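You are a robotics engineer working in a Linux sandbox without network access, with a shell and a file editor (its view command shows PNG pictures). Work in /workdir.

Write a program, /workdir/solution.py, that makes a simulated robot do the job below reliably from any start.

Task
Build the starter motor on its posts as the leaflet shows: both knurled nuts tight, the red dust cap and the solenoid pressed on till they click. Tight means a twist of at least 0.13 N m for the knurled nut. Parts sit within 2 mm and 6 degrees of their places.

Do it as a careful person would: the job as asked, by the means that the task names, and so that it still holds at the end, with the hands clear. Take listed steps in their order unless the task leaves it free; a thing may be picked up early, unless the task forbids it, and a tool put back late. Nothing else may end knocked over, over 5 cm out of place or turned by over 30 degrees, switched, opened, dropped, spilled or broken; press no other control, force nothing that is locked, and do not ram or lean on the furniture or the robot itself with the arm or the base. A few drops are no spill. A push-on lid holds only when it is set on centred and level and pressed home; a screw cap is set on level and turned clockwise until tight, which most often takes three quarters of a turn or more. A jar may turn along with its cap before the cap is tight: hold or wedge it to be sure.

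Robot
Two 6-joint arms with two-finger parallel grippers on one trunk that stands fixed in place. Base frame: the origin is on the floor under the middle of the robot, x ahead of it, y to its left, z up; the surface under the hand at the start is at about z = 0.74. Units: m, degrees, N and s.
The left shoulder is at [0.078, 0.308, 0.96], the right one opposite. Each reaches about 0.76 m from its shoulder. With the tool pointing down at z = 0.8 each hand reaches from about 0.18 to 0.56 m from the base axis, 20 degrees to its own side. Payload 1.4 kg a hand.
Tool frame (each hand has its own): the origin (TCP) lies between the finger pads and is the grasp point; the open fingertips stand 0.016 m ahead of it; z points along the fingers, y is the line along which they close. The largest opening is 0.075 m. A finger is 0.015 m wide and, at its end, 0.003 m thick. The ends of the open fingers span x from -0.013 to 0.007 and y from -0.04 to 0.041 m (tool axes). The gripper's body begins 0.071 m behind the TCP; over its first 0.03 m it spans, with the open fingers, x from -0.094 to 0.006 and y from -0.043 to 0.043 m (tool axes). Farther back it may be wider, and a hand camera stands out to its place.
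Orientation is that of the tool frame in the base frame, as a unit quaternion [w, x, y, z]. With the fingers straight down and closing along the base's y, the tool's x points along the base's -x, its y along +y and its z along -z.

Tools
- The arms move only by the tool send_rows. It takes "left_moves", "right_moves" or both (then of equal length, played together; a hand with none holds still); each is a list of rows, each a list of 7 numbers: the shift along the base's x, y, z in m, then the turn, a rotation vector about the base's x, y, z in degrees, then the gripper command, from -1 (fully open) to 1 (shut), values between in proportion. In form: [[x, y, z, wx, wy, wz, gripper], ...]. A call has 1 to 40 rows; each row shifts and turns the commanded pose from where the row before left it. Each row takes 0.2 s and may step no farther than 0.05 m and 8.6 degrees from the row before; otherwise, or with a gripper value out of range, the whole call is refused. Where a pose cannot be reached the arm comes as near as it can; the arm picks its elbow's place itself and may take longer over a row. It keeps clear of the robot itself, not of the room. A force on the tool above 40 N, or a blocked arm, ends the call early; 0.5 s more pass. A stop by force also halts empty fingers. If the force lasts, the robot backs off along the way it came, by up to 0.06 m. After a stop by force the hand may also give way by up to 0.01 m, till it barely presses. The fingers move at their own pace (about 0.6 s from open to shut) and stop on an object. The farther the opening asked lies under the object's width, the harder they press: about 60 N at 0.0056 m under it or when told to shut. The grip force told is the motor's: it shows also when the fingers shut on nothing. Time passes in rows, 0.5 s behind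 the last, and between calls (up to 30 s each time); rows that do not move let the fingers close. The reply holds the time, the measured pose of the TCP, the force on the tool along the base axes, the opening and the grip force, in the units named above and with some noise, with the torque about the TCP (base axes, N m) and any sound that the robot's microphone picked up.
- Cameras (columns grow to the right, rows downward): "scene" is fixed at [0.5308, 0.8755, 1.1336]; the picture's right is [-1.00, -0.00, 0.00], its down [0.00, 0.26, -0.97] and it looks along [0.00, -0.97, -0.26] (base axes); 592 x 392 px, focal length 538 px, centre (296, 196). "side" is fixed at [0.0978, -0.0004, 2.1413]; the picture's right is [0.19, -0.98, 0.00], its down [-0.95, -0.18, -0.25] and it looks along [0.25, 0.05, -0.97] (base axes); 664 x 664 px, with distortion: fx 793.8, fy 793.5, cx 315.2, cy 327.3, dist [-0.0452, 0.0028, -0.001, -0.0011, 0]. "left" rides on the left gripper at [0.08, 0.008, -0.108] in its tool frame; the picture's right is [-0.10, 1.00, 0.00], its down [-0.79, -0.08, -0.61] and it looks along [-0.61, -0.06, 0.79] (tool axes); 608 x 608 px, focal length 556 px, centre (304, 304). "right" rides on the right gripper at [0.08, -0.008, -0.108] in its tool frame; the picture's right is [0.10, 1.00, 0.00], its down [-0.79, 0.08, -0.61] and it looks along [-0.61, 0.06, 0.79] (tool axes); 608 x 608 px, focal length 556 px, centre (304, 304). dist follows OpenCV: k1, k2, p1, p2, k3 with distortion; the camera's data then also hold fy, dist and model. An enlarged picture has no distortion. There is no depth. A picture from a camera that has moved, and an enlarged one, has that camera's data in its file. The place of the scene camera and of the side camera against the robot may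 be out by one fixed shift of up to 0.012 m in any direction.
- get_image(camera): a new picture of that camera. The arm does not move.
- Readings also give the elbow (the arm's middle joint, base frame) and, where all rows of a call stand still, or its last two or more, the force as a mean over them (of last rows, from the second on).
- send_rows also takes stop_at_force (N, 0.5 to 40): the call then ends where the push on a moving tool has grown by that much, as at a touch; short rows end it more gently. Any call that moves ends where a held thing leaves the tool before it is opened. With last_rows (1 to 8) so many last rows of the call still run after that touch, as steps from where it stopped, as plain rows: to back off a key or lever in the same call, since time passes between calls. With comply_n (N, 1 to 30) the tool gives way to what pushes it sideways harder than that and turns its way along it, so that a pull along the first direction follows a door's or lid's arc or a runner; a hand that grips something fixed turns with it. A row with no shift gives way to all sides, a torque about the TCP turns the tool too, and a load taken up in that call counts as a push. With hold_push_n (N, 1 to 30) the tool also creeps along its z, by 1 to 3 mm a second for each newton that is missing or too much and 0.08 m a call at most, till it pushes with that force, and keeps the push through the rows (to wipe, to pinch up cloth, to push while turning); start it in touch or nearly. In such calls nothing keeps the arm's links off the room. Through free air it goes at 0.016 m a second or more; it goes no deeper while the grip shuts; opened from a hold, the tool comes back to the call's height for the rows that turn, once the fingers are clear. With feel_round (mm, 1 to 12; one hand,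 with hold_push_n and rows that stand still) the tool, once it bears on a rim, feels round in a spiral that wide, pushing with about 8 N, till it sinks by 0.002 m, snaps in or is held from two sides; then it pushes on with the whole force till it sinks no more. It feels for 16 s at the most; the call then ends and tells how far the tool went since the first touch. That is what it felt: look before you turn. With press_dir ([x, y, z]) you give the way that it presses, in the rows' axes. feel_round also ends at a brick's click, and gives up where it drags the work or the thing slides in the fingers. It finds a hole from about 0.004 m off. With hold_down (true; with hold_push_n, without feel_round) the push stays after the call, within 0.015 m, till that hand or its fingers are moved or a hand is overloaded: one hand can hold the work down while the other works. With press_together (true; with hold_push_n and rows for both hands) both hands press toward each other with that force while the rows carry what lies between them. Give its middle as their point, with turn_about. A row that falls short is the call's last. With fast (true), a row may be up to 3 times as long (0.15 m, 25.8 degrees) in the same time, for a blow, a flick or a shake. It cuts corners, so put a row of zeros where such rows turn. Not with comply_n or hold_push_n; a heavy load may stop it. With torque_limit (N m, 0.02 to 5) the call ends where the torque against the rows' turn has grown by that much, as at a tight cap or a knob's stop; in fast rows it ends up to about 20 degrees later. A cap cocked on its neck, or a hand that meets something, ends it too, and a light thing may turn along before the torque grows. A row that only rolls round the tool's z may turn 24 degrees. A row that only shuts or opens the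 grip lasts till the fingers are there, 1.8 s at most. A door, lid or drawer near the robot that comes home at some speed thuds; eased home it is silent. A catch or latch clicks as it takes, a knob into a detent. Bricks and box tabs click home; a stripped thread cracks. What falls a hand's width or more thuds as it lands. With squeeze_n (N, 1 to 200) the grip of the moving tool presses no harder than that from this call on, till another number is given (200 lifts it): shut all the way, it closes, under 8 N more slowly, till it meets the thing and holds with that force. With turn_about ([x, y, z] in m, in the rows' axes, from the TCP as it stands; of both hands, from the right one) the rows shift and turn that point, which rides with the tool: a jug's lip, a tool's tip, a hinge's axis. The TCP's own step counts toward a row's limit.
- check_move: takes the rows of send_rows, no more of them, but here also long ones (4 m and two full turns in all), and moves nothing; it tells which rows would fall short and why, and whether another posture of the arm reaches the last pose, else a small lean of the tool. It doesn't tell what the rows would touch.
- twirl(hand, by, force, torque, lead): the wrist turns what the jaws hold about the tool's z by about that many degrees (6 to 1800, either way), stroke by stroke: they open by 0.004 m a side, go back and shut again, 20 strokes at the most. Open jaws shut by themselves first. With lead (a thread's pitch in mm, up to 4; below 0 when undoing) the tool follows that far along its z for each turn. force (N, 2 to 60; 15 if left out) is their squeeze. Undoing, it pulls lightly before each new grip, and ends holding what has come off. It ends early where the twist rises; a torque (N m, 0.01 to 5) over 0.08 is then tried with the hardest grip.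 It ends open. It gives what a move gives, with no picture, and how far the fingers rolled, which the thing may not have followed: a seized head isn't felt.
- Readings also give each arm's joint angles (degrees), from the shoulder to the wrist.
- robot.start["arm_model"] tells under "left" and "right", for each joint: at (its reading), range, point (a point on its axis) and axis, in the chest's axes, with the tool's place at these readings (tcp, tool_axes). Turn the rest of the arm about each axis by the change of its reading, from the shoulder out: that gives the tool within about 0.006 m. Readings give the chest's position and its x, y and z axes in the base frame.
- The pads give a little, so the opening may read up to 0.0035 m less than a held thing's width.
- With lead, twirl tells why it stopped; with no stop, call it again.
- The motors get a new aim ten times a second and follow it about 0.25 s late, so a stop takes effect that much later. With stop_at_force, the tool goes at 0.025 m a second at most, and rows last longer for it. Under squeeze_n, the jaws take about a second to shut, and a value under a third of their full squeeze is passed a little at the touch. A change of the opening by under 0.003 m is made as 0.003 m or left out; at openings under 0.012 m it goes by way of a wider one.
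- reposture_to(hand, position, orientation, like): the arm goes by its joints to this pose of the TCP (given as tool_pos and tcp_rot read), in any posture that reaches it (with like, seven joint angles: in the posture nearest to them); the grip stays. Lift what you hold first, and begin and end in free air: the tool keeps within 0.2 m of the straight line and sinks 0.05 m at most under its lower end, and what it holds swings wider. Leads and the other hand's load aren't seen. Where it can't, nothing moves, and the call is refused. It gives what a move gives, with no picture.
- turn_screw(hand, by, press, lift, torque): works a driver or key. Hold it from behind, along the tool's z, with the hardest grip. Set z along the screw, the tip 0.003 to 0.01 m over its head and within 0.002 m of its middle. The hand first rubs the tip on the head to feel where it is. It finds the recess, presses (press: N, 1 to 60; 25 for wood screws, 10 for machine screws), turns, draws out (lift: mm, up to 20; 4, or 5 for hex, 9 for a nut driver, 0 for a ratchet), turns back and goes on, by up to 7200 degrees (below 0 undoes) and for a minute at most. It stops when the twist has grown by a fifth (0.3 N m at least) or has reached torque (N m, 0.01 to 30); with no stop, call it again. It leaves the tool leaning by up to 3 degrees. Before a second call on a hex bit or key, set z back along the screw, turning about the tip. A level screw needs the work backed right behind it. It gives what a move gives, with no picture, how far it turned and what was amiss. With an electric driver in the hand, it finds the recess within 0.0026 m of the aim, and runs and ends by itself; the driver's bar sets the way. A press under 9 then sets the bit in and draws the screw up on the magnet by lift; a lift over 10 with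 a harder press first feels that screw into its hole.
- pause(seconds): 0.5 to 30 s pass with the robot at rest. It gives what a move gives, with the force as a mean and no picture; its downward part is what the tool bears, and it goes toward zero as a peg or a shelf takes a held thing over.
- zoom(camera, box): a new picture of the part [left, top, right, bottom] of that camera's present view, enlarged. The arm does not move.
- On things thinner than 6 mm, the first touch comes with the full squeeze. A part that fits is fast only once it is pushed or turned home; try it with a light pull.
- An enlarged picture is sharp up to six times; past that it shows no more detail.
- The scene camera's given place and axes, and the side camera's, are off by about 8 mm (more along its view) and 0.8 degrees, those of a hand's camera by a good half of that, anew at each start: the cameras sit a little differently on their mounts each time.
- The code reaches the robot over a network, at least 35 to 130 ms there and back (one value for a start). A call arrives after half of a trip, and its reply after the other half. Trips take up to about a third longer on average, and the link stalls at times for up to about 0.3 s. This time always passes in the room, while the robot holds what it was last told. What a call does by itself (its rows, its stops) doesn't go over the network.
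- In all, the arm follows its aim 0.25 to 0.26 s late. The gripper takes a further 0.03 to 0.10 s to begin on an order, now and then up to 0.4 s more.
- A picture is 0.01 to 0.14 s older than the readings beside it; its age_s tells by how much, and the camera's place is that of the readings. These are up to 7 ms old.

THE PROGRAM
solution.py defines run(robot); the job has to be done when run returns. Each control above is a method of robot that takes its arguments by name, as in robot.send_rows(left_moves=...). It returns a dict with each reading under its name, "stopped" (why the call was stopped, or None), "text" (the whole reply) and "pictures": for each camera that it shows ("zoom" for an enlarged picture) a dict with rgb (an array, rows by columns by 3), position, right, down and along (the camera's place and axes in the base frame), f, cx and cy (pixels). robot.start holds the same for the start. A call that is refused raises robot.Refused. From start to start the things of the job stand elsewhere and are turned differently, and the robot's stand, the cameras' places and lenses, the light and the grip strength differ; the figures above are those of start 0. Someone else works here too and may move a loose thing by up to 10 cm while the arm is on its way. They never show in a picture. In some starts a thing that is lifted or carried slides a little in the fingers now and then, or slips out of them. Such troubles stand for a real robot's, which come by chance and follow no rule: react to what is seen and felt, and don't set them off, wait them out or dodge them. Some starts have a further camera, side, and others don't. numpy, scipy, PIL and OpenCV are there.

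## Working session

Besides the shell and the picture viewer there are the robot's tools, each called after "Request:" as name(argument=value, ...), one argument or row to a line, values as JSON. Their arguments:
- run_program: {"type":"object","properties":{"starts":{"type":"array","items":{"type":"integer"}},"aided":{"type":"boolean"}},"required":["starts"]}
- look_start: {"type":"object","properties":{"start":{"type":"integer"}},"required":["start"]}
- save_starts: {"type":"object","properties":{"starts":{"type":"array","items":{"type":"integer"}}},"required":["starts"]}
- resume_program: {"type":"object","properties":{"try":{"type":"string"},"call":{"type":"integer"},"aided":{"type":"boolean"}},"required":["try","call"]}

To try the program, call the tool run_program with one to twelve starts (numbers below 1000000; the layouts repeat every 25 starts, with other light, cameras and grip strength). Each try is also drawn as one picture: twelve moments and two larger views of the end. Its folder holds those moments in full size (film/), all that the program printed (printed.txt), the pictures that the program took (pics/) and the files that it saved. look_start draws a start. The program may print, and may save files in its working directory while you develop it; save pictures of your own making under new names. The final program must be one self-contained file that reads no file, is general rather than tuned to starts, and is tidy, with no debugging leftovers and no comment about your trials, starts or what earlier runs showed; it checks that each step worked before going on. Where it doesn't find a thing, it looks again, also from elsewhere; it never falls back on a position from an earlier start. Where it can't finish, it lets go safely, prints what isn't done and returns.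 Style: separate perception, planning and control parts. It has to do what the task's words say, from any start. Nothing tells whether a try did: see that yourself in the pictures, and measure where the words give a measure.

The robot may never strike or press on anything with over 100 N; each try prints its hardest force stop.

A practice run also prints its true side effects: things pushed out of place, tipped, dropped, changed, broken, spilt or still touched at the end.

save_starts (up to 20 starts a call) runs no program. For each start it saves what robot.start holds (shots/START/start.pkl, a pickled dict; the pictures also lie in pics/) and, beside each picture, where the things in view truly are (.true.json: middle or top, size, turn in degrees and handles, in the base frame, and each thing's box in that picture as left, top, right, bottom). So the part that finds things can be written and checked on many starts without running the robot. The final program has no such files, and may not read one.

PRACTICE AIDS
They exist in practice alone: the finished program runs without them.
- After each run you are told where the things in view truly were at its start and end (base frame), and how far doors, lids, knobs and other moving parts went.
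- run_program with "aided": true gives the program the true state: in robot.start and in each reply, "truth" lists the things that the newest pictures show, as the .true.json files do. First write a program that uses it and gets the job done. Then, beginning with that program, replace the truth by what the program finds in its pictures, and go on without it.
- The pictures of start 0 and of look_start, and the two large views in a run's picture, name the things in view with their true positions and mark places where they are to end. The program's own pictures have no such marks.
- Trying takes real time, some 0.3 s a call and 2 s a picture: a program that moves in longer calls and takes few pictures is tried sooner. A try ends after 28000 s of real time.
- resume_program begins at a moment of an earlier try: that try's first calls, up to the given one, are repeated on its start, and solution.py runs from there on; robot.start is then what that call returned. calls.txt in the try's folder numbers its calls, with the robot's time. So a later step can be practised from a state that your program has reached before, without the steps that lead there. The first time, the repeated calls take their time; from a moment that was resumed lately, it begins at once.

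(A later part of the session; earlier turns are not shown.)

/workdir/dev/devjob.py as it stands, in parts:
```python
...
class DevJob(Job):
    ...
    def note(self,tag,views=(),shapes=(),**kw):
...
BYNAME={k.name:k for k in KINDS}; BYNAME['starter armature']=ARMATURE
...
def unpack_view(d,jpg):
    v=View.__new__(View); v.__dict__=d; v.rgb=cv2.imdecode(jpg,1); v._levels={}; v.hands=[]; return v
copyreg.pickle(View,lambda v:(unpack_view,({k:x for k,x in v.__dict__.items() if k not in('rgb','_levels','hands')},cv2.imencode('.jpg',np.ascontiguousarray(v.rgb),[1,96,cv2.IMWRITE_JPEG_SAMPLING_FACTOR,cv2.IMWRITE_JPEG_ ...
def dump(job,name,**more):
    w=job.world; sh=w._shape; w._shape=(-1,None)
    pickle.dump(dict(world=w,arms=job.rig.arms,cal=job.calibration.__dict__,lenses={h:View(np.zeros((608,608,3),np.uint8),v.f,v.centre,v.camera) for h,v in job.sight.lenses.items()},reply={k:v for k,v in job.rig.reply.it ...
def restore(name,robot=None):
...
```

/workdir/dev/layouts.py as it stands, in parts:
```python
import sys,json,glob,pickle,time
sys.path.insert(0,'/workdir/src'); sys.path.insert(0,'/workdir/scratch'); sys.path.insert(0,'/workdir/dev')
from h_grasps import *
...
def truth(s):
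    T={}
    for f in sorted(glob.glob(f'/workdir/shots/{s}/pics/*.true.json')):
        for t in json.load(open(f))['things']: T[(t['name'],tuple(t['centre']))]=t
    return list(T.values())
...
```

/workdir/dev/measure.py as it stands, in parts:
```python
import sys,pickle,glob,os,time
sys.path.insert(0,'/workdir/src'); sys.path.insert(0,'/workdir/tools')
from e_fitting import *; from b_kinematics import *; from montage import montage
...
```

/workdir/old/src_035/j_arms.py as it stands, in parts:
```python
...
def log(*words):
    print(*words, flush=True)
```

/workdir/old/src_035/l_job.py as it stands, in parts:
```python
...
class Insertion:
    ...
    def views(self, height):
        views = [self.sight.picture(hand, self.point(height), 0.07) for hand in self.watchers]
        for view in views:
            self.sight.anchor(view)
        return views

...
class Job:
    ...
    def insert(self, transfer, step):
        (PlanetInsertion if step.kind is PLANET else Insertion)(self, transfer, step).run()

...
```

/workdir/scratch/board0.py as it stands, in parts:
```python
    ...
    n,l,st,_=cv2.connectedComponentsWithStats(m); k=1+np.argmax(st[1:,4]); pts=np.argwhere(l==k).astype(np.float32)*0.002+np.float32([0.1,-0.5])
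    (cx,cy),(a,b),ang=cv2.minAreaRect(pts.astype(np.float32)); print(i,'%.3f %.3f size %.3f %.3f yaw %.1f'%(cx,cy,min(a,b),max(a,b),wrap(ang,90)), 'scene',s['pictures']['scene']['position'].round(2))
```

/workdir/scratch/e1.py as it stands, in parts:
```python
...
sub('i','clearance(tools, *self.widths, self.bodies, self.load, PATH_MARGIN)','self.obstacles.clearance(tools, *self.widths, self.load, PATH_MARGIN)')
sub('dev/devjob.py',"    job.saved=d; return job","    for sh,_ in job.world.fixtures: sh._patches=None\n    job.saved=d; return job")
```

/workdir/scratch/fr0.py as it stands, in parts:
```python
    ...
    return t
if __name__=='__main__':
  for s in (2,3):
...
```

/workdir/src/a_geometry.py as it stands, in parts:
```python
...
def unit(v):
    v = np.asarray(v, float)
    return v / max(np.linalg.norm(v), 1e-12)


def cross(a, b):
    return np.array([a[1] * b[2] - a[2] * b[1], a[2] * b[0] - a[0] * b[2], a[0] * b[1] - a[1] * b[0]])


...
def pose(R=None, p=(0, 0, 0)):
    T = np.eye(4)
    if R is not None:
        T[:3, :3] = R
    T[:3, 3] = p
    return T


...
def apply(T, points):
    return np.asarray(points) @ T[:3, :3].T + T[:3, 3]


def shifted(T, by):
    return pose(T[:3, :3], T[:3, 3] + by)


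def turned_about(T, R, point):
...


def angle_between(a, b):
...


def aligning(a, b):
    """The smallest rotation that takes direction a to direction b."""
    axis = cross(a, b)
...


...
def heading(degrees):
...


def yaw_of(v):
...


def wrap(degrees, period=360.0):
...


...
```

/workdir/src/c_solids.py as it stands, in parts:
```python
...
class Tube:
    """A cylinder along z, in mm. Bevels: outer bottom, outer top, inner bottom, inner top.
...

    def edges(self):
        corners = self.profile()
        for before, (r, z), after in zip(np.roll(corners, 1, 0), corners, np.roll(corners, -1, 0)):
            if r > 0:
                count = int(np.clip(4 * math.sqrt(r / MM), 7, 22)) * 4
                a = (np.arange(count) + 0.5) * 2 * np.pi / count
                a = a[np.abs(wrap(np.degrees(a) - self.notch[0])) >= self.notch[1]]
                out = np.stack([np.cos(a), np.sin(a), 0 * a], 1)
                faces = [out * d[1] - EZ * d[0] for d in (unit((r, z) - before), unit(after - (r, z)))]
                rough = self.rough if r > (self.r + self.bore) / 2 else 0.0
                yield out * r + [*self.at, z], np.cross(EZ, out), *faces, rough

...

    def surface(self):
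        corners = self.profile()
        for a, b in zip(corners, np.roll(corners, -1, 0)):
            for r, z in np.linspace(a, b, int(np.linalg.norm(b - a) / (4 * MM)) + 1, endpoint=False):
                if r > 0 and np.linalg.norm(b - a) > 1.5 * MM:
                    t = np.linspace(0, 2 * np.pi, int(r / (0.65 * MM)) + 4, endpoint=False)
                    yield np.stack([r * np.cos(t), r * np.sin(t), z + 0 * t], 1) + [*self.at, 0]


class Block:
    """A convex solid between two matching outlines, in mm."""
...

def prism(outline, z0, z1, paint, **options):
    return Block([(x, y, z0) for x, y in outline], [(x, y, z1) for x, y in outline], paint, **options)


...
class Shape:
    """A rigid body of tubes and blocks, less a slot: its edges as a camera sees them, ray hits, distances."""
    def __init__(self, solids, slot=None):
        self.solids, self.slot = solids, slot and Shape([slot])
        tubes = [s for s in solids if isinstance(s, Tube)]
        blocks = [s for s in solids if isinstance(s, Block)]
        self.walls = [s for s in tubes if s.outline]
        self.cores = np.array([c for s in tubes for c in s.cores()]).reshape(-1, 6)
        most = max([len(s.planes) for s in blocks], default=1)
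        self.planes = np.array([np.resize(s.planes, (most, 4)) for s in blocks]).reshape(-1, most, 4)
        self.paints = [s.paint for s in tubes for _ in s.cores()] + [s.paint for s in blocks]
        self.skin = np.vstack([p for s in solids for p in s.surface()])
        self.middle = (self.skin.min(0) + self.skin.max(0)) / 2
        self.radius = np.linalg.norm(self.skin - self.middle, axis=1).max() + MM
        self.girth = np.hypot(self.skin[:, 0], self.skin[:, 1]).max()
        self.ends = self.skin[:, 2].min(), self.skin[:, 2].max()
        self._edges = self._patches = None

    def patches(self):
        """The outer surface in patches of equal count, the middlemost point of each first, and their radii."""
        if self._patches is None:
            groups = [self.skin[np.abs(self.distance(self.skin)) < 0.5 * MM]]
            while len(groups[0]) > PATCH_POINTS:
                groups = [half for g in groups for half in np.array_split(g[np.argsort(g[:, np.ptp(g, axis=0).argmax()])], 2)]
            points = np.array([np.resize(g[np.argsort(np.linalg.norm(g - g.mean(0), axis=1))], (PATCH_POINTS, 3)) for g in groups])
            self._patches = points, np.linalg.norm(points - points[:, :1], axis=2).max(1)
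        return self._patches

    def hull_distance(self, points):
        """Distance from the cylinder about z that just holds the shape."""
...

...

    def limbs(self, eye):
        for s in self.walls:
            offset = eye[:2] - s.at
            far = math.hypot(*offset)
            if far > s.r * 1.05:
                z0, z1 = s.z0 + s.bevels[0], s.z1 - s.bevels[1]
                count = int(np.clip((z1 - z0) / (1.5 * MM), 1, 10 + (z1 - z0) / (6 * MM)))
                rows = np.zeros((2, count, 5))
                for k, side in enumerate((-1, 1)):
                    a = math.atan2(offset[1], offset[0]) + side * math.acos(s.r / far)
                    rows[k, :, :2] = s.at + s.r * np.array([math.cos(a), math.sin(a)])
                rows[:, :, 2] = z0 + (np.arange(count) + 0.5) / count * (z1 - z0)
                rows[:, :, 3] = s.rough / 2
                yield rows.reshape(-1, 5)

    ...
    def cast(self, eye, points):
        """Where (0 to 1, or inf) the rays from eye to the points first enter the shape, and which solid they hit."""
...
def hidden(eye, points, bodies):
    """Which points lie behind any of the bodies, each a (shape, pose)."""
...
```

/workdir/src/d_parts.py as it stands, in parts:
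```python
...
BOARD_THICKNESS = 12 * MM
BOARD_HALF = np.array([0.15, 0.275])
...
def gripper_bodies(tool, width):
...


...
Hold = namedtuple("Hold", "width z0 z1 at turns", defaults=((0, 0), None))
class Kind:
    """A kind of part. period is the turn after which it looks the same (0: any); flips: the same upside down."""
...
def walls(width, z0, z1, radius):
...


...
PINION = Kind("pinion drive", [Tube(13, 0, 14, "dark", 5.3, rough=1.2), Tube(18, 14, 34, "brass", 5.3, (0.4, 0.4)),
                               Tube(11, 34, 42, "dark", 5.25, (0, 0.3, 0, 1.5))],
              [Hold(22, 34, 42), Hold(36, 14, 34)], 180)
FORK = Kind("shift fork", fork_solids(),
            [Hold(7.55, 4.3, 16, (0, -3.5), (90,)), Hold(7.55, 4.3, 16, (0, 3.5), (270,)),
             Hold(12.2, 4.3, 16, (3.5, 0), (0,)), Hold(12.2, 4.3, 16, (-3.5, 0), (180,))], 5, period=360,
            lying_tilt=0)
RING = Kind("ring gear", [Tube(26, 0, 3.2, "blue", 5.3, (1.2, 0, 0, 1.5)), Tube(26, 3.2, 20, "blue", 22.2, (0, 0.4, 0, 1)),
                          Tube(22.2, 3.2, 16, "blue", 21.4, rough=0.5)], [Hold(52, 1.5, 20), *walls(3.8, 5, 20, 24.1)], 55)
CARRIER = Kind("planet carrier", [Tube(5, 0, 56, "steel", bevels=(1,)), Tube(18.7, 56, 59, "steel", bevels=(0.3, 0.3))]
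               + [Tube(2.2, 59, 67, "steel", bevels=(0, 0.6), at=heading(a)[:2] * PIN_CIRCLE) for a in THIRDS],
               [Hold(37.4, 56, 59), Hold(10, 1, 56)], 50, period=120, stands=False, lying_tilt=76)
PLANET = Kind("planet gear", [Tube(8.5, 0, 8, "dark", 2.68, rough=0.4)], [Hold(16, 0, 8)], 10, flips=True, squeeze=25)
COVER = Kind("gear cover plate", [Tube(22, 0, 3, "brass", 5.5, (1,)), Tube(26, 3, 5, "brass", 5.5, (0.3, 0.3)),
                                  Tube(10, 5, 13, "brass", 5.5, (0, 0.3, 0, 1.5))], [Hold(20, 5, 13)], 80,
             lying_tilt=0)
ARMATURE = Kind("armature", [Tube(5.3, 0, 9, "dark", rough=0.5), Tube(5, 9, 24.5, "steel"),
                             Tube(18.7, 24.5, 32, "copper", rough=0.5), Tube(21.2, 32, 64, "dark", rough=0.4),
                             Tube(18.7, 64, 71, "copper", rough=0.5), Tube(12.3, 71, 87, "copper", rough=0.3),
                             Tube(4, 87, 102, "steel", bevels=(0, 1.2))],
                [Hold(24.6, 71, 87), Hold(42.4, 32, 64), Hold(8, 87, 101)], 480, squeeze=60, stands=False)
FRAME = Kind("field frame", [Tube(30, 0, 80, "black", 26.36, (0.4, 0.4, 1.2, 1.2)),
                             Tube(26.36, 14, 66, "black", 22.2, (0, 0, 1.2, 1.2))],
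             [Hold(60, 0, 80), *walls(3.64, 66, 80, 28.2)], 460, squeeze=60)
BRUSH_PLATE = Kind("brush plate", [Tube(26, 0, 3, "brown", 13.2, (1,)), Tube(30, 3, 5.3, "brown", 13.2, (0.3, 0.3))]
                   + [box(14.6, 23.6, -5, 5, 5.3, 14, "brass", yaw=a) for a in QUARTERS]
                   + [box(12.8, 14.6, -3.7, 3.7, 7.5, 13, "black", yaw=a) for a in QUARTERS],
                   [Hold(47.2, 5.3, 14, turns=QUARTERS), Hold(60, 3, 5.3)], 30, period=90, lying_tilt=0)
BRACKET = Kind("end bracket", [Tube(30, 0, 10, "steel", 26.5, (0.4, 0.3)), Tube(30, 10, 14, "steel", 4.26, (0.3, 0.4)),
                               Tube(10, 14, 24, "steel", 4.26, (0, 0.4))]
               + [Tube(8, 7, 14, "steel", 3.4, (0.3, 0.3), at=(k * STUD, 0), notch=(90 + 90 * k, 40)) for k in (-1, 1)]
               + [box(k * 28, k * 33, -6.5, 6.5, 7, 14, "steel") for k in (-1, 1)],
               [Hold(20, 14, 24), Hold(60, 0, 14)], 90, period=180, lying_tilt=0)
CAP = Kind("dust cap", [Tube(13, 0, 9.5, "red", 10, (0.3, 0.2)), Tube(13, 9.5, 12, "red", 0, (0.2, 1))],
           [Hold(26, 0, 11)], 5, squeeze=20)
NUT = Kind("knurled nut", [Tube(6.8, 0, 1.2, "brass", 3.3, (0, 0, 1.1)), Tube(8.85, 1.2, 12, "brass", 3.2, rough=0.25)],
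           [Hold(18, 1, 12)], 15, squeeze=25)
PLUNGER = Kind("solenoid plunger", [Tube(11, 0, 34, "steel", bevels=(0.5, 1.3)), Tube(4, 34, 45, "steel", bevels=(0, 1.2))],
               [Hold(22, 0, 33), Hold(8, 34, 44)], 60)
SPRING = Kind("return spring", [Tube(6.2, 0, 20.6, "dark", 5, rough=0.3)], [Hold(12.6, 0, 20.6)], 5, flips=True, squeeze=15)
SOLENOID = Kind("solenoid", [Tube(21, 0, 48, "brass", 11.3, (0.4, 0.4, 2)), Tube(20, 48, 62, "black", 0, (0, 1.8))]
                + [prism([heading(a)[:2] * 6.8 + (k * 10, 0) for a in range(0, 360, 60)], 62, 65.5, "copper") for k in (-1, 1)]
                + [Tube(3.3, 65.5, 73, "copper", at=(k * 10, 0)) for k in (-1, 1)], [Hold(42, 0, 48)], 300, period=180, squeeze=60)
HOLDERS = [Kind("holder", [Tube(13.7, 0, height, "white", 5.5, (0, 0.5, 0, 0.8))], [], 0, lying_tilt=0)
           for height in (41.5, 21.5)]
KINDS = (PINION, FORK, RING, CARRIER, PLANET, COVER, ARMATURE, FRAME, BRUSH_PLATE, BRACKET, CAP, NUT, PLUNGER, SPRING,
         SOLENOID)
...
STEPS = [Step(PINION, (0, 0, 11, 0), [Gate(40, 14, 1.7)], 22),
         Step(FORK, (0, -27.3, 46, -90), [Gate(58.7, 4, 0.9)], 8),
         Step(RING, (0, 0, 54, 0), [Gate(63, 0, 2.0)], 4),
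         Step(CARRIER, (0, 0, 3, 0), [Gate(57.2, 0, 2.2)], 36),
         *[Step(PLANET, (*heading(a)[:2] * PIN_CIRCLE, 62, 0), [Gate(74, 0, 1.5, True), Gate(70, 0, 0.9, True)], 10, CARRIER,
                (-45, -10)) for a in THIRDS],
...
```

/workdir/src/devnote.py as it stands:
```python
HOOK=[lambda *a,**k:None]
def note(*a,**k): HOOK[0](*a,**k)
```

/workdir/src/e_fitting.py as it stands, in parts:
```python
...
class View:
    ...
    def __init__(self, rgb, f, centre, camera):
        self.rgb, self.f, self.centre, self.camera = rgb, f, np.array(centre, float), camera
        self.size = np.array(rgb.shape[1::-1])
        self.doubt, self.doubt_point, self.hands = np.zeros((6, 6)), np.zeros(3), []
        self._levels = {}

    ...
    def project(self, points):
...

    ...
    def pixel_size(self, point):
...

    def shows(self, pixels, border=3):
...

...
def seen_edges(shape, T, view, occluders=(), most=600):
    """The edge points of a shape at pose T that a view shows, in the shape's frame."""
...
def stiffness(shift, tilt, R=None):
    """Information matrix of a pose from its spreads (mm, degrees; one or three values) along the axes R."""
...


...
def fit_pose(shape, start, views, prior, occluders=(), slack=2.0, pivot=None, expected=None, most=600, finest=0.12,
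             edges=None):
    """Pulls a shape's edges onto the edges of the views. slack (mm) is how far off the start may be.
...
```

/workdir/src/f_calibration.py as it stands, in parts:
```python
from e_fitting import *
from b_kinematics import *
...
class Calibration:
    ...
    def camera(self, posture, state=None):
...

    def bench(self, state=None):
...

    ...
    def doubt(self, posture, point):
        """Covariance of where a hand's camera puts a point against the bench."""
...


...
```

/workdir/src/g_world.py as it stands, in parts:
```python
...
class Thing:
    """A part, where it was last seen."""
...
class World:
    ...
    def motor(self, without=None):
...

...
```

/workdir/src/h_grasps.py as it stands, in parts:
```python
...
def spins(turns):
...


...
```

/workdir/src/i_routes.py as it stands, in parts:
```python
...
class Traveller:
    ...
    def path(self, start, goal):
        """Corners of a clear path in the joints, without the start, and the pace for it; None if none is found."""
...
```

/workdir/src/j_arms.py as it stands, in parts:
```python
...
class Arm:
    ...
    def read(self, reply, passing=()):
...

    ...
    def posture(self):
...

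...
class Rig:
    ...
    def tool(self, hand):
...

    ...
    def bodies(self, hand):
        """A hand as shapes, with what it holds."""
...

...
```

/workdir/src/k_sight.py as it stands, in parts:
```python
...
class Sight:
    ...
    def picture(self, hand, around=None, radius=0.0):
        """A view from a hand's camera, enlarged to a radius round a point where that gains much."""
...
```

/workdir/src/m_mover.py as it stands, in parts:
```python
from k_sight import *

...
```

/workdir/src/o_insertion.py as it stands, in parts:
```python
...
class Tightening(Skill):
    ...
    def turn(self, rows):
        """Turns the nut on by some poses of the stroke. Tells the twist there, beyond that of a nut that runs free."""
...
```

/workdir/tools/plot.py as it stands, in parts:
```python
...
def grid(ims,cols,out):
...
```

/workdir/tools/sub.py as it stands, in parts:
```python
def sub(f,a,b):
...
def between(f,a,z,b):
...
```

```bash
cd /workdir && cat tools/sub.py && python3 - <<'E'
import sys; sys.path.insert(0,'tools')
from sub import *
sub('c','''def prism(outline''','''class Label:
    """A sticker round the side of a tube, in mm and degrees. It has edges but no bulk."""

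    outline = True

    def __init__(self, r, z0, z1, middle, half):
        self.r, self.z0, self.z1, self.middle, self.half = r * MM, z0 * MM, z1 * MM, middle, half

    def placed(self, T):
        return Label(self.r / MM, (self.z0 + T[2, 3]) / MM, (self.z1 + T[2, 3]) / MM, self.middle + yaw_of(T[:3, 0]), self.half)

    def edges(self):
        out = np.array([heading(self.middle + a) for a in np.linspace(-self.half, self.half, 40)])
        for z in (self.z0, self.z1):
            yield out * self.r + EZ * z, np.cross(EZ, out), out, out, 0.0
        for end in (out[0], out[-1]):
            faces = np.tile(end, (16, 1))
            yield faces * self.r + np.outer(np.linspace(self.z0, self.z1, 16), EZ), 0 * faces + EZ, faces, faces, 0.0

    def surface(self):
        return ()


def prism(outline''')
sub('d','''                             Tube(26.36, 14, 66, "black", 22.2, (0, 0, 1.2, 1.2))],
             [Hold(60, 0, 80), *walls(3.64, 66, 80, 28.2)], 460, squeeze=60)''','''                             Tube(26.36, 14, 66, "black", 22.2, (0, 0, 1.2, 1.2)), LABEL],
             [Hold(60, 0, 80), *walls(3.64, 66, 80, 28.2)], 460, period=360, squeeze=60)''')
sub('d','''FRAME = Kind(''','''LABEL = Label(30.1, 31.3, 51.6, 180, 50)
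FRAME = Kind(''')
sub('d','''[Tube(6.8, 0, 1.2, "brass", 3.3, (0, 0, 1.1)), Tube(8.85, 1.2, 12, "brass", 3.2''','''[Tube(6.8, 0, 1.2, "gold", 3.3, (0, 0, 1.1)), Tube(8.85, 1.2, 12, "gold", 3.2''')
sub('d','''5.3, 14, "brass", yaw=a)''','''5.3, 14, "gold", yaw=a)''')
sub('d','''KINDS = (PINION''','''LEAFLET = Shape([Block(*([(x + dx, y, z) for x, y, z in ((0, -210, 2), (0, 210, 2), (149, 210, 259), (149, -210, 259))]
                         for dx in (4, 0)), "white")])
KINDS = (PINION''')
sub('e','''        self.doubt, self.doubt_point, self.hands = np.zeros((6, 6)), np.zeros(3), []
''','''        self.doubt, self.doubt_point, self.hands, self.balance = np.zeros((6, 6)), np.zeros(3), [], None
''')
sub('m','from k_sight import *','from l_survey import *')
E
cat > src/ee_colours.py <<'E'
from e_fitting import *

# For each paint its tint (log red and log blue against green), how far that spreads, and the range of its log
# brightness, all as a camera shows them once its balance has been set by the board.
PAINTS = {"board": (-0.165, 0.2, 0.04, -0.6, 0.35), "wood": (0.167, -0.2, 0.04, -0.6, 0.4),
          "white": (0.04, 0.02, 0.07, -0.25, 1), "steel": (0.035, 0.05, 0.1, -0.6, 1), "dark": (0.02, 0.07, 0.13, -1.7, 0),
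          "black": (0, 0.1, 0.13, -3, -0.9), "brass": (0.15, -0.44, 0.11, -1.1, 1), "gold": (0.27, -0.68, 0.16, -1.2, 1),
          "copper": (0.6, -0.43, 0.17, -1.5, 1), "brown": (0.75, -0.28, 0.13, -1.3, 1), "blue": (-0.46, 0.62, 0.15, -1.6, 1),
          "red": (1.15, 0, 0.25, -1.7, 1)}
SHRINK = 2


def tints(view):
    """Log red and log blue against green, and log brightness, of the shrunk picture."""
    image = cv2.resize(view.rgb, None, fx=1 / SHRINK, fy=1 / SHRINK, interpolation=cv2.INTER_AREA)
    r, g, b = np.log(image.astype(np.float32) + 12).transpose(2, 0, 1)
    return np.dstack([r - g, b - g, (r + g + b) / 3])


def balance_of(views):
    """The colour cast and brightness of a camera, from pictures that show much of the board."""
    pixels = np.vstack([tints(view)[::2, ::2].reshape(-1, 3) for view in views])
    pixels = pixels[pixels[:, 2] > np.percentile(pixels[:, 2], 90) - 0.8]
    return np.median(pixels[pixels[:, 1] - pixels[:, 0] > 0.22], 0) - np.float32([*PAINTS["board"][:2], 0])


def likeness(view, paint):
    """How much each pixel of the shrunk picture is like a paint, from 0 to 1."""
    if "tints" not in view.store:
        view.store["tints"] = tints(view) - view.balance
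    red, blue, spread, darkest, brightest = PAINTS[paint]
    r, b, light = view.store["tints"].transpose(2, 0, 1)
    return np.exp(-0.5 * (((r - red) ** 2 + (b - blue) ** 2) / spread ** 2 + ((light - light.clip(darkest, brightest)) / 0.15) ** 2))


def paint_map(view, paint):
    """How surely each pixel of the shrunk picture shows a paint rather than the ground or something else."""
    if paint not in view.store:
        mine = likeness(view, paint)
        ground = sum(likeness(view, name) for name in ("board", "wood") if name != paint)
        view.store[paint] = (mine / (mine + 3 * ground + 0.08) * 255).astype(np.uint8)
    return view.store[paint]


def open_map(view, bodies):
    """Which pixels of the shrunk picture are not taken up by some bodies."""
    mask = np.full(tuple(view.size[::-1] // SHRINK), 255, np.uint8)
    for shape, T in [*bodies, *view.hands]:
        for points in shape.hulls():
            points = apply(T, points)
            points = points[(points - view.eye) @ view.camera[:3, 2] > 0.01]
            if len(points) > 2:
                cv2.fillConvexPoly(mask, cv2.convexHull((view.project(points) / SHRINK).clip(-9000, 9000).astype(np.int32)), 0)
    return cv2.erode(mask, np.ones((3, 3), np.uint8))


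def look_up(image, view, points):
    """The values (0 to 1) of a shrunk map at some points; 0 outside the picture."""
    pixels = (view.project(points.reshape(-1, 3)) / SHRINK).clip(-1, view.size // SHRINK).astype(int) + 1
    return np.pad(image, 1)[pixels[:, 1], pixels[:, 0]].reshape(points.shape[:-1]) / 255


def paint_share(kind, T, views, occluders):
    """How much of what the views would show of a part at a pose has that part's paints."""
    shape, seen = kind.shape, []
    for view in views:
        back = inv(T)
        eye = apply(back, view.eye)
        depth, solid = shape.cast(eye, shape.bulk())
        met = np.isfinite(depth)
        local = eye + (shape.bulk()[met] - eye) * depth[met, None]
        paints = np.array(shape.paints)[solid[met]]
        if kind is FRAME:
            paints[LABEL.covers(local)] = "white"
        points = apply(T, local)
        shown = view.shows(view.project(points)) & ~hidden(view.eye, points, [*occluders, *view.hands])
        seen += [look_up(paint_map(view, paint), view, points[shown & (paints == paint)]) for paint in set(paints[shown].tolist())]
    return np.concatenate(seen).mean() if seen else 0.0
E
python3 - <<'E'
import sys; sys.path.insert(0,'/workdir/tools')
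from sub import *
import re
s=open('/workdir/src/e_fitting.py').read().replace('_levels','store'); open('/workdir/src/e_fitting.py','w').write(s)
s=open('/workdir/dev/devjob.py').read().replace("v._levels={}; v.hands=[]","v.store={}; v.hands=[]; v.__dict__.setdefault('balance',None)").replace("'_levels'","'store'"); open('/workdir/dev/devjob.py','w').write(s)
sub('f','from e_fitting import *','from ee_colours import *')
sub('c','''    def surface(self):
        return ()
''','''    def surface(self):
        return ()

    def covers(self, points):
        x, y, z = points.T
        return ((np.hypot(x, y) > self.r - MM) & (z > self.z0) & (z < self.z1)
                & (np.abs(wrap(np.degrees(np.arctan2(y, x)) - self.middle)) < self.half))
''')
sub('c','''        self._edges = self._patches = None

    def patches(self):
        """The outer surface in patches of equal count, the middlemost point of each first, and their radii."""
        if self._patches is None:
            groups = [self.skin[np.abs(self.distance(self.skin)) < 0.5 * MM]]
            while len(groups[0]) > PATCH_POINTS:
                groups = [half for g in groups for half in np.array_split(g[np.argsort(g[:, np.ptp(g, axis=0).argmax()])], 2)]
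            points = np.array([np.resize(g[np.argsort(np.linalg.norm(g - g.mean(0), axis=1))], (PATCH_POINTS, 3)) for g in groups])
            self._patches = points, np.linalg.norm(points - points[:, :1], axis=2).max(1)
        return self._patches
''','''
    @functools.lru_cache(64)
    def patches(self):
        """The outer surface in patches of equal count, the middlemost point of each first, and their radii."""
        groups = [self.skin[np.abs(self.distance(self.skin)) < 0.5 * MM]]
        while len(groups[0]) > PATCH_POINTS:
            groups = [half for g in groups for half in np.array_split(g[np.argsort(g[:, np.ptp(g, axis=0).argmax()])], 2)]
        points = np.array([np.resize(g[np.argsort(np.linalg.norm(g - g.mean(0), axis=1))], (PATCH_POINTS, 3)) for g in groups])
        return points, np.linalg.norm(points - points[:, :1], axis=2).max(1)

    @functools.lru_cache(64)
    def hulls(self):
        """For each solid the corners of its convex hull."""
        clouds = [np.vstack(list(s.surface())) for s in self.solids if not isinstance(s, Label)]
        return [cloud[ConvexHull(cloud).vertices] for cloud in clouds]

    @functools.lru_cache(64)
    def bulk(self, nearest=-np.inf, farthest=0.0, count=200):
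        """Points spread evenly through the shape, or through a layer between two distances (mm) from it."""
        room = (farthest + 1) * MM
        points = np.random.default_rng(0).uniform(self.skin.min(0) - room, self.skin.max(0) + room, (8000, 3))
        distance = self.distance(points) / MM
        return points[(distance > nearest) & (distance < farthest)][:count]
''')
between('c','    def edges(self):\n        """Rows of point','    def limbs(','''    @functools.lru_cache(64)
    def edges(self):
        """Rows of point, tangent, the normals of the two faces, and roughness."""
        rows = np.vstack([np.c_[p, t, m, n, np.full(len(p), rough)]
                          for s in self.solids if s.outline for p, t, m, n, rough in s.edges()])

        def beside(out, back):
            return [self.distance(rows[:, :3] + (out * rows[:, a:a + 3] + back * rows[:, b:b + 3]) * MM) for a, b in ((6, 9), (9, 6))]

        free = np.maximum(*beside(0.25, -0.1)) > SKIN
        seam = ((np.array(beside(0.4, -0.2)) < 0) & (np.array(beside(0.4, 0.2)) > 0.1 * MM)).any(0)
        return rows[free & ~seam & (self.distance(rows[:, :3]) < 0.5 * MM)]

''')
E
cat > src/l_survey.py <<'E'
from k_sight import *

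CELL = 2.5 * MM
WORK_AREA = np.array([(0.13, -0.5), (0.79, 0.53)])
LEAST_CREDIT = 0.3
# Parts are looked for in this order. Those of one tier may look alike, and compete for what is seen.
TIERS = ([FRAME, RING, BRUSH_PLATE, ARMATURE, CAP, SOLENOID], [BRACKET, COVER, PINION], [*HOLDERS, CARRIER, PLUNGER, FORK],
         [NUT, PLANET, SPRING])


def find_board(views, level, yaw=0.0):
    """The middle of the board: where its outline takes in the most blue and the least of anything else."""
    step, R = 2 * MM, turn(EZ, yaw)
    xs, ys = np.meshgrid(np.arange(0.05, 0.85, step), np.arange(-0.55, 0.55, step), indexing="ij")
    points = np.dstack([xs, ys, 0 * xs + level]) @ R.T
    seen = [(look_up(paint_map(view, "board"), view, points), look_up(open_map(view, []), view, points)) for view in views]
    blue = sum(paint * shown for paint, shown in seen) / (sum(shown for _, shown in seen) + 1e-3)
    votes = np.where(sum(shown for _, shown in seen) > 0, blue - 0.35, 0)
    size = np.round(BOARD_HALF[::-1] / step).astype(int) * 2 + 1
    cover = cv2.GaussianBlur(cv2.blur(votes, tuple(size.tolist()), borderType=cv2.BORDER_CONSTANT), (0, 0), 1)
    return points[np.unravel_index(cover.argmax(), cover.shape)][:2]


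def find_leaflet(views, world):
    """The pose of the leaflet, which leans on its stand behind the board."""
    foot = pose(world.bench[:3, :3], [*world.board, world.board_top - BOARD_THICKNESS])
    shifts = np.array(list(itertools.product(np.arange(0.15, 0.36, 0.007), np.arange(-0.15, 0.15, 0.007), [0])))
    a, b, _, d = LEAFLET.solids[0].top
    across, up = (grid.ravel() for grid in np.meshgrid(np.linspace(-0.14, 1.14, 20), np.linspace(-0.15, 0.9, 12)))
    points = apply(foot, a + np.outer(across, b - a) + np.outer(up, d - a) + shifts[:, None])
    signs = np.where((across > 0) & (across < 1) & (up > 0), 1, -1)
    votes = sum(look_up(open_map(view, world.motor()), view, points)
                * (look_up(cv2.dilate(paint_map(view, "white"), np.ones((5, 5), np.uint8)), view, points) - 0.5) @ signs for view in views)
    start = shifted(foot, foot[:3, :3] @ shifts[votes.argmax()])
    return fit_pose(LEAFLET, start, views, stiffness((10, 10, 1), (0.2, 1.5, 3)), world.motor(), 8, np.zeros(3)).T


class Evidence:
    """How far some views agree that each cell of a space above the table holds the paints of a kind."""

    def __init__(self, kind, views, masks, area, table):
        self.corner = np.r_[area[0], table - 3 * CELL]
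        self.size = np.r_[(area[1] - area[0]) / CELL, (2 * kind.shape.radius + BOARD_THICKNESS) / CELL + 6].astype(int)
        sums = np.zeros((*self.size[::-1], 2), np.float32)
        for view, mask in zip(views, masks):
            paints = functools.reduce(np.maximum, [paint_map(view, paint) for paint in set(kind.shape.paints)])
            image = cv2.blur(np.dstack([np.minimum(paints, mask), mask]), (2, 2), anchor=(0, 0))
            lens = np.array([[view.f, 0, view.centre[0] - SHRINK], [0, view.f, view.centre[1] - SHRINK], [0, 0, SHRINK]])
            projection = lens @ inv(view.camera)[:3] @ pose(np.eye(3) * CELL, self.corner)
            for k, layer in enumerate(sums):
                layer += cv2.warpPerspective(image, np.c_[projection[:, :2], projection[:, 2:] @ [k, 1]], tuple(self.size[:2].tolist()),
                                             flags=cv2.WARP_INVERSE_MAP | cv2.INTER_NEAREST)
        self.cells = (sums[..., 0] / (sums[..., 1] + 150)).T

    def at(self, points):
        x, y, z = np.moveaxis(((points - self.corner) / CELL + 0.5).astype(int).clip(0, self.size - 1), -1, 0)
        return self.cells[x, y, z]

    def spots(self, stride):
        """Places on the table over which there is something."""
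        found = cv2.dilate((self.cells[:, :, 3:].max(2) > 0.5).astype(np.uint8), np.ones((3, 3), np.uint8))
        return np.argwhere(found[::stride, ::stride]) * stride * CELL + self.corner[:2]


def attitudes(kind):
    """The ways in which a part can rest on level ground, but for turns that hardly show."""
    turns = range(0, kind.period, 15) if kind in (FORK, BRACKET) else [0]
    ways = [turn(EZ, a) @ turn(EY, tilt) for tilt in ([0] if kind.flips or kind in HOLDERS else [0, 180]) for a in turns]
    if kind.lying_tilt:
        ways += [turn(EZ, a) @ turn(EY, kind.lying_tilt) for a in range(0, 180 if kind.flips else 360, 20)]
    return ways


def rest_height(world, shape, R, spots):
    """The height of a shape's middle when it is let down, turned by R, on each of some spots."""
    points = (np.vstack(shape.hulls()) - shape.middle) @ R.T
    points = points[points[:, 2] < points[:, 2].min() + BOARD_THICKNESS + MM]
    points = points[np.argsort(points[:, 2])[::len(points) // 40 + 1]]
    return (world.ground(spots[:, None] + points[:, :2], -1.5 * MM) - points[:, 2]).max(1)


def resting_places(world, kind, spots):
    """Attitudes of a part, each with those spots where it could rest so: level, or leaning off the board's edge."""
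    local = (spots - world.board) @ world.bench[:2, :2]
    for R in attitudes(kind):
        yield R, spots
        for axis, side in itertools.product((0, 1), (-1, 1)):
            outward, beyond = world.bench[:3, axis] * side, local[:, axis] * side - BOARD_HALF[axis]
            near = (beyond > -4 * MM) & (beyond < kind.shape.radius) & (np.abs(local[:, 1 - axis]) < BOARD_HALF[1 - axis] + 10 * MM)
            if near.any() and kind not in HOLDERS and (abs(R[2, 2]) > 0.9 or abs(R[:, 2] @ outward) > 0.3):
                yield from ((turn(cross(EZ, outward), tilt) @ R, spots[near]) for tilt in (13, 26))


def likely_places(world, kind, evidence, places, ways=5):
    """Poses at which a part would fill the evidence: a few ways of lying at each of a few places."""
    shape, found = kind.shape, []
    inside, outside = shape.bulk(count=50) - shape.middle, shape.bulk(3.0, 6.0, 50) - shape.middle
    for R, spots in resting_places(world, kind, evidence.spots(1 + (shape.radius > 30 * MM))):
        middles = np.c_[spots, rest_height(world, shape, R, spots)]
        middles = middles[evidence.at(middles[:, None] + inside[:8] @ R.T).mean(1) > 0.3]
        merits = evidence.at(middles[:, None] + inside @ R.T).mean(1) - 0.7 * evidence.at(middles[:, None] + outside @ R.T).mean(1)
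        for _ in range(places if len(middles) else 0):
            k = merits.argmax()
            found.append((merits[k], middles[k], pose(R, middles[k] - R @ shape.middle)))
            merits[np.linalg.norm(middles - middles[k], axis=1) < shape.radius] = -1
    found.sort(key=lambda entry: -entry[0])
    groups = []
    while found and found[0][0] > 0.08 and len(groups) < places:
        best, middle, _ = found[0]
        here = [T for merit, at, T in found if np.linalg.norm(at - middle) < shape.radius and merit > 0.6 * best - 0.03]
        found = [entry for entry in found if np.linalg.norm(entry[1] - middle) >= shape.radius]
        groups.append((best, here[:ways]))
    return groups


def best_views(shape, T, views, masks, count=3):
    """Those views that show the most of a shape, from different sides."""
    points, middle = apply(T, shape.bulk(count=50)), apply(T, shape.middle)
    shares = np.array([look_up(mask, view, points).mean() for view, mask in zip(views, masks)])
    merits = shares ** 2 / np.sqrt([view.pixel_size(middle) for view in views])
    lines = np.array([unit(view.eye - middle) for view in views])
    chosen = []
    while len(chosen) < count and shares[merits.argmax()] > 0.3 and merits.max() > 0:
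        chosen.append(merits.argmax())
        merits *= np.clip(0.5 + np.linalg.norm(lines - lines[chosen[-1]], axis=1), 0, 1)
        merits[chosen[-1]] = 0
    return [views[k] for k in chosen]


def other_ways(kind, T):
    """Poses that differ from one only in ways that hardly show: turned about the axis, or end for end."""
    over = pose(turn(EX, 180), EZ * kind.height)
    turns = spins(np.arange(0, kind.period, 12)) if kind.period and kind not in (FORK, BRACKET) else np.eye(4)[None]
    return T @ (np.concatenate([turns, over @ turns]) if kind in (FRAME, NUT, CAP, RING) else turns)


def refined(kind, fit, views, occluders, prior):
    """The best fit of a part among the ways in which it may lie where it was found, and the credit for that."""
    ways = other_ways(kind, fit.T)
    if len(ways) > 2:
        merits = [fit_pose(kind.shape, T, views, prior, occluders, 0.5, most=250).score + paint_share(kind, T, views, occluders)
                  for T in ways]
        ways = ways[np.argsort(merits)[-3:]]
    fits = [fit_pose(kind.shape, T, views, prior, occluders, 1.5) for T in ways]
    credits = [credit_for(kind, fit, views, occluders) for fit in fits]
    return fits[np.argmax(credits)], max(credits)


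def credit_for(kind, fit, views, occluders):
    """How well both the edges and the colours of some views bear out a part at a fitted pose."""
    paints = np.average([paint_share(kind, T, [view], occluders) for view, T in zip(views, fit.seen_at)], weights=fit.counts + 1e-6)
    return fit.score * min(paints / 0.7, 1) * min(fit.count / 60, 1)


def grounded(world, kind, T):
    """A fitted pose made level and set on the ground, where it is nearly so."""
    middle, axis = apply(T, kind.shape.middle), T[:3, 2]
    tilt = min((0, kind.lying_tilt, 180), key=lambda tilt: abs(tilt - angle_between(axis, EZ)))
    if abs(tilt - angle_between(axis, EZ)) < 3 + 0.04 / kind.shape.radius:
        T = turned_about(T, aligning(axis, turn(EZ, yaw_of(axis)) @ turn(EY, tilt)[:, 2]), middle)
    drop = middle[2] - rest_height(world, kind.shape, T[:3, :3], middle[None, :2])[0]
    return shifted(T, -EZ * drop * (abs(drop) < 4 * MM))


def candidates(world, kind, count, views, masks, area):
    """The likeliest things of a kind that some views show in an area, each with its credit as its score."""
    evidence = Evidence(kind, views, masks, area, world.board_top - BOARD_THICKNESS)
    occluders, prior, things = world.bodies(), stiffness((5, 5, 1.5), (7, 7, 15)), []
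    for merit, poses in likely_places(world, kind, evidence, count + 3):
        near = best_views(kind.shape, poses[0], views, masks)
        if near and sum(thing.score > 0.55 for thing in things) < count + (kind not in TIERS[0]):
            fits = [fit_pose(kind.shape, T, near, prior, occluders, 3.5, most=200) for T in poses]
            fit = max(fits, key=lambda fit: credit_for(kind, fit, near, occluders))
            credit = credit_for(kind, fit, near, occluders)
            if credit > 0.7 * LEAST_CREDIT:
                fit, credit = refined(kind, fit, near, occluders, prior)
                things.append(Thing(kind, grounded(world, kind, fit.T), credit))
            note("candidate", kind=kind.name, merit=round(merit, 2), credit=round(credit, 2), at=apply(fit.T, kind.shape.middle) / MM, fit=fit)
    return things


def overlap(a, b):
    """The larger share of either of two bodies that lies within the other's hull."""
    return max((p[0].hull_distance(apply(inv(p[1]) @ q[1], q[0].bulk(count=50))) < -MM).mean() for p, q in ((a, b), (b, a)))


def find_things(world, wanted, views, area=WORK_AREA):
    """Adds to the world those of some kinds of things that the views show in an area. Returns the kinds not found."""
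    wanted = list(wanted)
    for tier in TIERS:
        masks = [open_map(view, world.bodies()) for view in views] if set(tier) & set(wanted) else None
        found = [thing for kind in tier if kind in wanted for thing in candidates(world, kind, wanted.count(kind), views, masks, area)]
        for thing in sorted(found, key=lambda thing: -thing.score):
            if thing.kind in wanted and thing.score > LEAST_CREDIT and all(overlap(thing.body, rival.body) < 0.3 for rival in world.loose):
                wanted.remove(thing.kind)
                world.loose.append(thing)
    return wanted
E
cat > scratch/t_sv.py <<'E'
import sys; sys.path.insert(0,'/workdir/dev')
import os; os.chdir('/workdir/scratch')
from devjob import *
from layouts import truth
import devnote
def load(s):
    job=restore(glob.glob(f'/workdir/runs/0*_start{s}/survey.pkl')[-1]); V=job.saved['views']
    for v in V: v.hands=gripper_bodies(job.calibration.tool(v.posture),.075)
    for h in HANDS:
        b=balance_of([v for v in V[:6] if v.posture.hand==h])
        for v in V:
            if v.posture.hand==h: v.balance=b
    return job,V
def overlay(w,V,name):
    ims=[]
    for v in V[6:]:
        im=v.rgb[:,:,::-1].copy()
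        for sh,T in [t.body for t in w.loose]+w.fixtures+[(Shape([box(-150,150,-275,275,-12,0,'x')]),pose(w.bench[:3,:3],[*w.board,w.board_top]))]:
            for u in v.project(apply(T,seen_edges(sh,T,v,(),300)[0])): cv2.circle(im,(int((u[0]-.5)*16),int((u[1]-.5)*16)),10,(0,255,0),-1,cv2.LINE_AA,4)
        ims.append(im[:520])
    cv2.imwrite(name,np.vstack([np.hstack(ims[i:i+3]) for i in range(0,12,3)]),[1,88])
if __name__=='__main__':
  verbose='v' in sys.argv
  for s in [int(a) for a in sys.argv[1:] if a!='v']:
    job,V=load(s); w=job.world; t0=time.time()
    devnote.HOOK[0]=(lambda tag,**k: print('   ',k['kind'],k['merit'],k['credit'],k['at'].round(),k['fit'].scores,'%.0f'%(time.time()-t0))) if verbose else lambda *a,**k:0
    w.board=find_board(V,w.board_top,yaw_of(w.bench[:3,0])); L=find_leaflet(V,w); w.fixtures=[(LEAFLET,L)]
    t1=time.time(); left=find_things(w,[st.kind for st in STEPS]+HOLDERS,V)
    print('START',s,'bench-board',(w.bench[:2,3]-w.board)/MM,'leaflet',(L[:2,3]-w.board)/MM,'yaw %.1f'%yaw_of(L[:3,0]),'missing',[k.name for k in left],'%.0f+%.0f s'%(t1-t0,time.time()-t1))
    tr=truth(s); rows=[]
    for t in w.loose:
        m=[x for x in tr if BYNAME.get(x['name']) is t.kind]; x=min(m,key=lambda x:np.linalg.norm(x['centre']-t.middle)) if m else None
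        rows.append((t,x,t.middle-x['centre'] if x else None))
    off=np.median([r[2] for r in rows if r[1]],0); out=[]
    for t,x,d in rows:
        tilt=angle_between(t.T[:3,2],EZ); 
        if x:
            dt=tilt-x['tilt']; dt=min(abs(dt),abs(180-tilt-x['tilt'])) if t.kind.flips else dt
            dy=wrap(yaw_of(t.T[:3,0])-x['yaw']-{BRUSH_PLATE:45,FORK:0}.get(t.kind,90),t.kind.period) if t.kind.period and x['tilt']<30 else 0
            bad=np.linalg.norm(d-off)>3*MM or abs(dt)>6 or abs(dy)>7
            out.append('%s %.2f'%(t.kind.name.split()[-1],t.score)+(' BAD(%s tilt %.0f/%.0f yaw %.0f)'%(((d-off)/MM).round(),tilt,x['tilt'],dy) if bad else ''))
        else: out.append('%s %.2f%s'%(t.kind.name.split()[-1],t.score,' t%.0f'%tilt if t.kind not in HOLDERS else ((t.middle[:2]-w.board)/MM).round()))
    print('  ',', '.join(out),flush=True)
    overlay(w,V,f'sv{s}.jpg'); pickle.dump(dict(bench=w.bench,board=w.board,leaflet=L,things=[(t.kind.name if t.kind not in HOLDERS else HOLDERS.index(t.kind),t.T) for t in w.loose]),open(f'world{s}.pkl','wb'))
E
sed -i 's/    for sh,_ in job.world.fixtures: sh._patches=None\n//' dev/devjob.py; time python3 scratch/t_sv.py 1 v
```

```text
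def sub(f,a,b):
    f='/workdir/'+f if '/' in f else '/workdir/src/'+[x for x in __import__('os').listdir('/workdir/src') if x.startswith(f+'_')][0]
    s=open(f).read(); assert s.count(a)==1,(f,s.count(a),a); open(f,'w').write(s.replace(a,b))
def between(f,a,z,b):
    f='/workdir/'+f if '/' in f else '/workdir/src/'+[x for x in __import__('os').listdir('/workdir/src') if x.startswith(f+'_')][0]
    s=open(f).read(); assert s.count(a)==1,(f,s.count(a),a); i=s.index(a); j=s.index(z,i+1) if z else len(s); open(f,'w').write(s[:i]+b+s[j:])
    field frame 0.37 0.25 [617.  68. 769.] [0.334 0.228 0.242] 6
    field frame 0.28 0.2 [ 131. -325.  769.] [0.226] 6
    field frame 0.24 0.14 [ 644. -501.  769.] [0.17] 6
    field frame 0.24 0.15 [ 127. -269.  769.] [0.156] 6
    ring gear 0.37 0.77 [327. 318. 746.] [0.773 0.789 0.733] 7
    brush plate 0.36 0.02 [609.  79. 756.] [0.198 0.181 0.237] 8
    brush plate 0.29 0.16 [409. 100. 757.] [0.147 0.56  0.5  ] 8
    brush plate 0.27 0.09 [506. 336. 745.] [0.272 0.239 0.293] 8
    brush plate 0.26 0.01 [595.  53. 758.] [0.096 0.104 0.13 ] 9
    armature 0.39 0.26 [620. -18. 790.] [0.428 0.255 0.341] 12
    armature 0.39 0.15 [365. 216. 772.] [0.19  0.181 0.252] 12
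    armature 0.38 0.17 [617.  82. 762.] [0.204 0.16  0.268] 12
    armature 0.34 0.1 [186.  31. 760.] [0.195 0.149] 12
    dust cap 0.35 0.42 [ 361. -273.  755.] [0.655 0.077 0.688] 13
    dust cap 0.25 0.3 [ 381. -263.  756.] [0.038 0.215 0.858] 13
    dust cap 0.17 0.16 [ 352. -286.  766.] [0.206 0.353 0.299] 14
    dust cap 0.16 0.05 [ 367. -260.  758.] [0.093 0.075 0.125] 14
    solenoid 0.34 0.07 [611.  72. 766.] [0.109 0.173 0.257] 15
    solenoid 0.31 0.09 [623. -18. 777.] [0.411 0.367 0.35 ] 16
    solenoid 0.31 0.24 [ 432. -138.  771.] [0.295 0.355 0.214] 16
    solenoid 0.29 0.12 [ 624. -456.  760.] [0.156] 16
    end bracket 0.35 0.36 [388. 220. 765.] [0.278 0.594 0.219] 19
    end bracket 0.31 0.14 [197.  21. 751.] [0.179 0.114] 19
    end bracket 0.3 0.13 [200. 109. 751.] [0.187 0.089] 19
    end bracket 0.3 0.14 [202. 262. 752.] [0.106 0.137 0.167] 19
    gear cover plate 0.34 0.23 [ 424. -140.  757.] [0.143 0.268 0.289] 20
    gear cover plate 0.3 0.32 [507. 328. 744.] [0.299 0.251 0.432] 20
    gear cover plate 0.22 0.07 [ 451. -135.  758.] [0.098 0.115 0.209] 20
    gear cover plate 0.2 0.13 [496. 346. 745.] [0.169 0.152 0.208] 20
    pinion drive 0.4 0.09 [383. 204. 770.] [0.214 0.148 0.203] 25
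    pinion drive 0.37 0.23 [ 759. -198.  757.] [0.319] 25
    pinion drive 0.37 0.18 [509. 323. 758.] [0.291 0.245 0.283] 25
    pinion drive 0.36 0.09 [621.  89. 757.] [0.214 0.199 0.208] 25
    holder 0.36 0.52 [553. -82. 772.] [0.873 0.066 0.829] 26
    holder 0.35 0.24 [548. 121. 771.] [0.363 0.145 0.195] 26
    holder 0.33 0.16 [190.  17. 760.] [0.181 0.144] 26
    holder 0.32 0.26 [ 212. -172.  760.] [0.371 0.135] 26
    holder 0.4 0.46 [544. 122. 763.] [0.899 0.228 0.174] 26
    holder 0.34 0.19 [ 215. -166.  750.] [0.13  0.252] 27
    holder 0.33 0.26 [553. -81. 762.] [0.475 0.055 0.368] 27
    holder 0.32 0.17 [190.  10. 750.] [0.225 0.112] 27
    planet carrier 0.33 0.53 [207. 427. 752.] [0.528] 28
    planet carrier 0.32 0.17 [ 215. -351.  752.] [0.171] 28
    planet carrier 0.32 0.27 [ 434. -323.  757.] [0.411 0.327] 28
    planet carrier 0.32 0.1 [191. 228. 772.] [0.112 0.074 0.135] 28
    solenoid plunger 0.39 0.24 [558. -77. 774.] [0.265 0.175 0.292] 32
    solenoid plunger 0.37 0.29 [548. 122. 772.] [0.314 0.195 0.335] 32
    solenoid plunger 0.36 0.3 [176.   7. 750.] [0.441 0.178] 32
    solenoid plunger 0.36 0.32 [ 213. -373.  762.] [0.319] 32
    shift fork 0.39 0.23 [ 445. -324.  747.] [0.31  0.282] 34
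    shift fork 0.38 0.12 [552. -73. 760.] [0.157 0.128 0.127] 34
    shift fork 0.38 0.34 [ 219. -372.  747.] [0.336] 34
    shift fork 0.37 0.1 [558. 119. 759.] [0.069 0.171 0.113] 34
    knurled nut 0.32 0.46 [306.  32. 756.] [0.764 0.523 0.163] 35
    knurled nut 0.26 0.31 [ 425. -143.  760.] [0.448 0.227 0.303] 35
    knurled nut 0.25 0.22 [ 441. -143.  760.] [0.236 0.233 0.392] 35
    knurled nut 0.22 0.06 [396.  82. 760.] [0.182 0.043 0.329] 35
    knurled nut 0.2 0.18 [ 415. -128.  760.] [0.316 0.352 0.279] 36
    planet gear 0.37 0.46 [ 604. -188.  746.] [0.784 0.746 0.114] 37
    planet gear 0.37 0.35 [165.  66. 748.] [0.696] 37
    planet gear 0.36 0.27 [167. 114. 748.] [0.27] 37
    planet gear 0.36 0.24 [166. 100. 748.] [0.239] 37
    planet gear 0.36 0.35 [165.  52. 748.] [0.796] 37
    planet gear 0.36 0.12 [165. 141. 748.] [0.123] 38
    return spring 0.35 0.34 [ 726. -193.  745.] [0.345] 39
    return spring 0.35 0.25 [ 775. -180.  746.] [0.261] 40
    return spring 0.34 0.08 [149. 251. 750.] [0.078] 40
    return spring 0.34 0.36 [230. 406. 746.] [0.383 0.35 ] 40
START 1 bench-board [-23.626  15.926] leaflet [268.664  33.848] yaw -4.9 missing ['pinion drive', 'armature', 'field frame', 'brush plate', 'solenoid'] 2+37 s
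   gear 0.77 BAD([52.  2.  0.] tilt 0/0 yaw 0), cap 0.42 t180, bracket 0.36 BAD([53. -2.  0.] tilt 0/0 yaw -12), plate 0.32 BAD([ 51. -10.   1.] tilt 0/0 yaw 0), carrier 0.53 BAD([-192.  743.   -0.] tilt 76/76 yaw 0), holder 0.52[109. -66.], holder 0.46[101. 138.], fork 0.34 BAD([-284. -593.  -11.] tilt 175/0 yaw -43), plunger 0.30 BAD([-44. 277. -11.] tilt 90/0 yaw 0), nut 0.46 BAD([51. -2.  0.] tilt 0/0 yaw 0), gear 0.46 BAD([ 44. -12.   2.] tilt 90/90 yaw 0), spring 0.36 BAD([-233.  578.  -17.] tilt 90/0 yaw 0), gear 0.35 BAD([-325.  302.   -7.] tilt 90/0 yaw 0), gear 0.35 BAD([-325.  287.   -7.] tilt 90/0 yaw 0), nut 0.31 BAD([ 170. -177.    4.] tilt 99/0 yaw 0)
real	0m42.031s
user	0m39.074s
sys	0m3.311s
```

```bash
cd /workdir && python3 - <<'E'
import sys; sys.path.insert(0,'/workdir/tools')
from sub import *
sub('scratch/t_sv.py',"    for v in V: v.hands=gripper_bodies(job.calibration.tool(v.posture),.075)\n","""    for v in V:
        v.hands=gripper_bodies(job.calibration.tool(v.posture),.075); v.camera=job.calibration.camera(v.posture); v.doubt_point=v.eye+v.camera[:3,2]*.15; v.doubt=job.calibration.doubt(v.posture,v.doubt_point)
""")
E
cat > scratch/t_ev.py <<'E'
from t_sv import *
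s=int(sys.argv[1]); job,V=load(s); w=job.world
w.board=find_board(V,w.board_top,yaw_of(w.bench[:3,0])); w.fixtures=[(LEAFLET,find_leaflet(V,w))]
masks=[open_map(v,w.bodies()) for v in V]; ims=[]
for k in (FRAME,CAP,SOLENOID,BRACKET,FORK,PLANET,NUT,ARMATURE):
    t=time.time(); e=Evidence(k,V,masks,WORK_AREA,w.board_top-.012); print(time.time()-t); im=(e.cells[::-1,::-1,3:].max(2)*255).astype(np.uint8); cv2.putText(im,k.name,(3,12),0,.5,255); ims.append(im)
v=V[10]; row=[cv2.resize(x,ims[0].shape[::-1]) for x in (masks[10],paint_map(v,'steel'),paint_map(v,'dark'),paint_map(v,'brass'))]
cv2.imwrite('m.png',np.vstack([np.hstack(ims[:4]),np.hstack(ims[4:]),np.hstack(row)]))
E
cd scratch && python3 t_ev.py 1
```

```text
1.0381903648376465Traceback (most recent call last):
  File "/workdir/scratch/t_ev.py", line 6, in <module>
    t=time.time(); e=Evidence(k,V,masks,WORK_AREA,w.board_top-.012); print(time.time()-t); im=(e.cells[::-1,::-1,3:].max(2)*255).astype(np.uint8); cv2.putText(im,k.name,(3,12),0,.5,255); ims.append(im)
                                                                                                                                                   ~~~~~~~~~~~^^^^^^^^^^^^^^^^^^^^^^^^^^^
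cv2.error: OpenCV(4.12.0) :-1: error: (-5:Bad argument) in function 'putText'
> Overload resolution failed:
>  - Layout of the output array img is incompatible with cv::Mat
>  - Expected Ptr<cv::UMat> for argument 'img'
```

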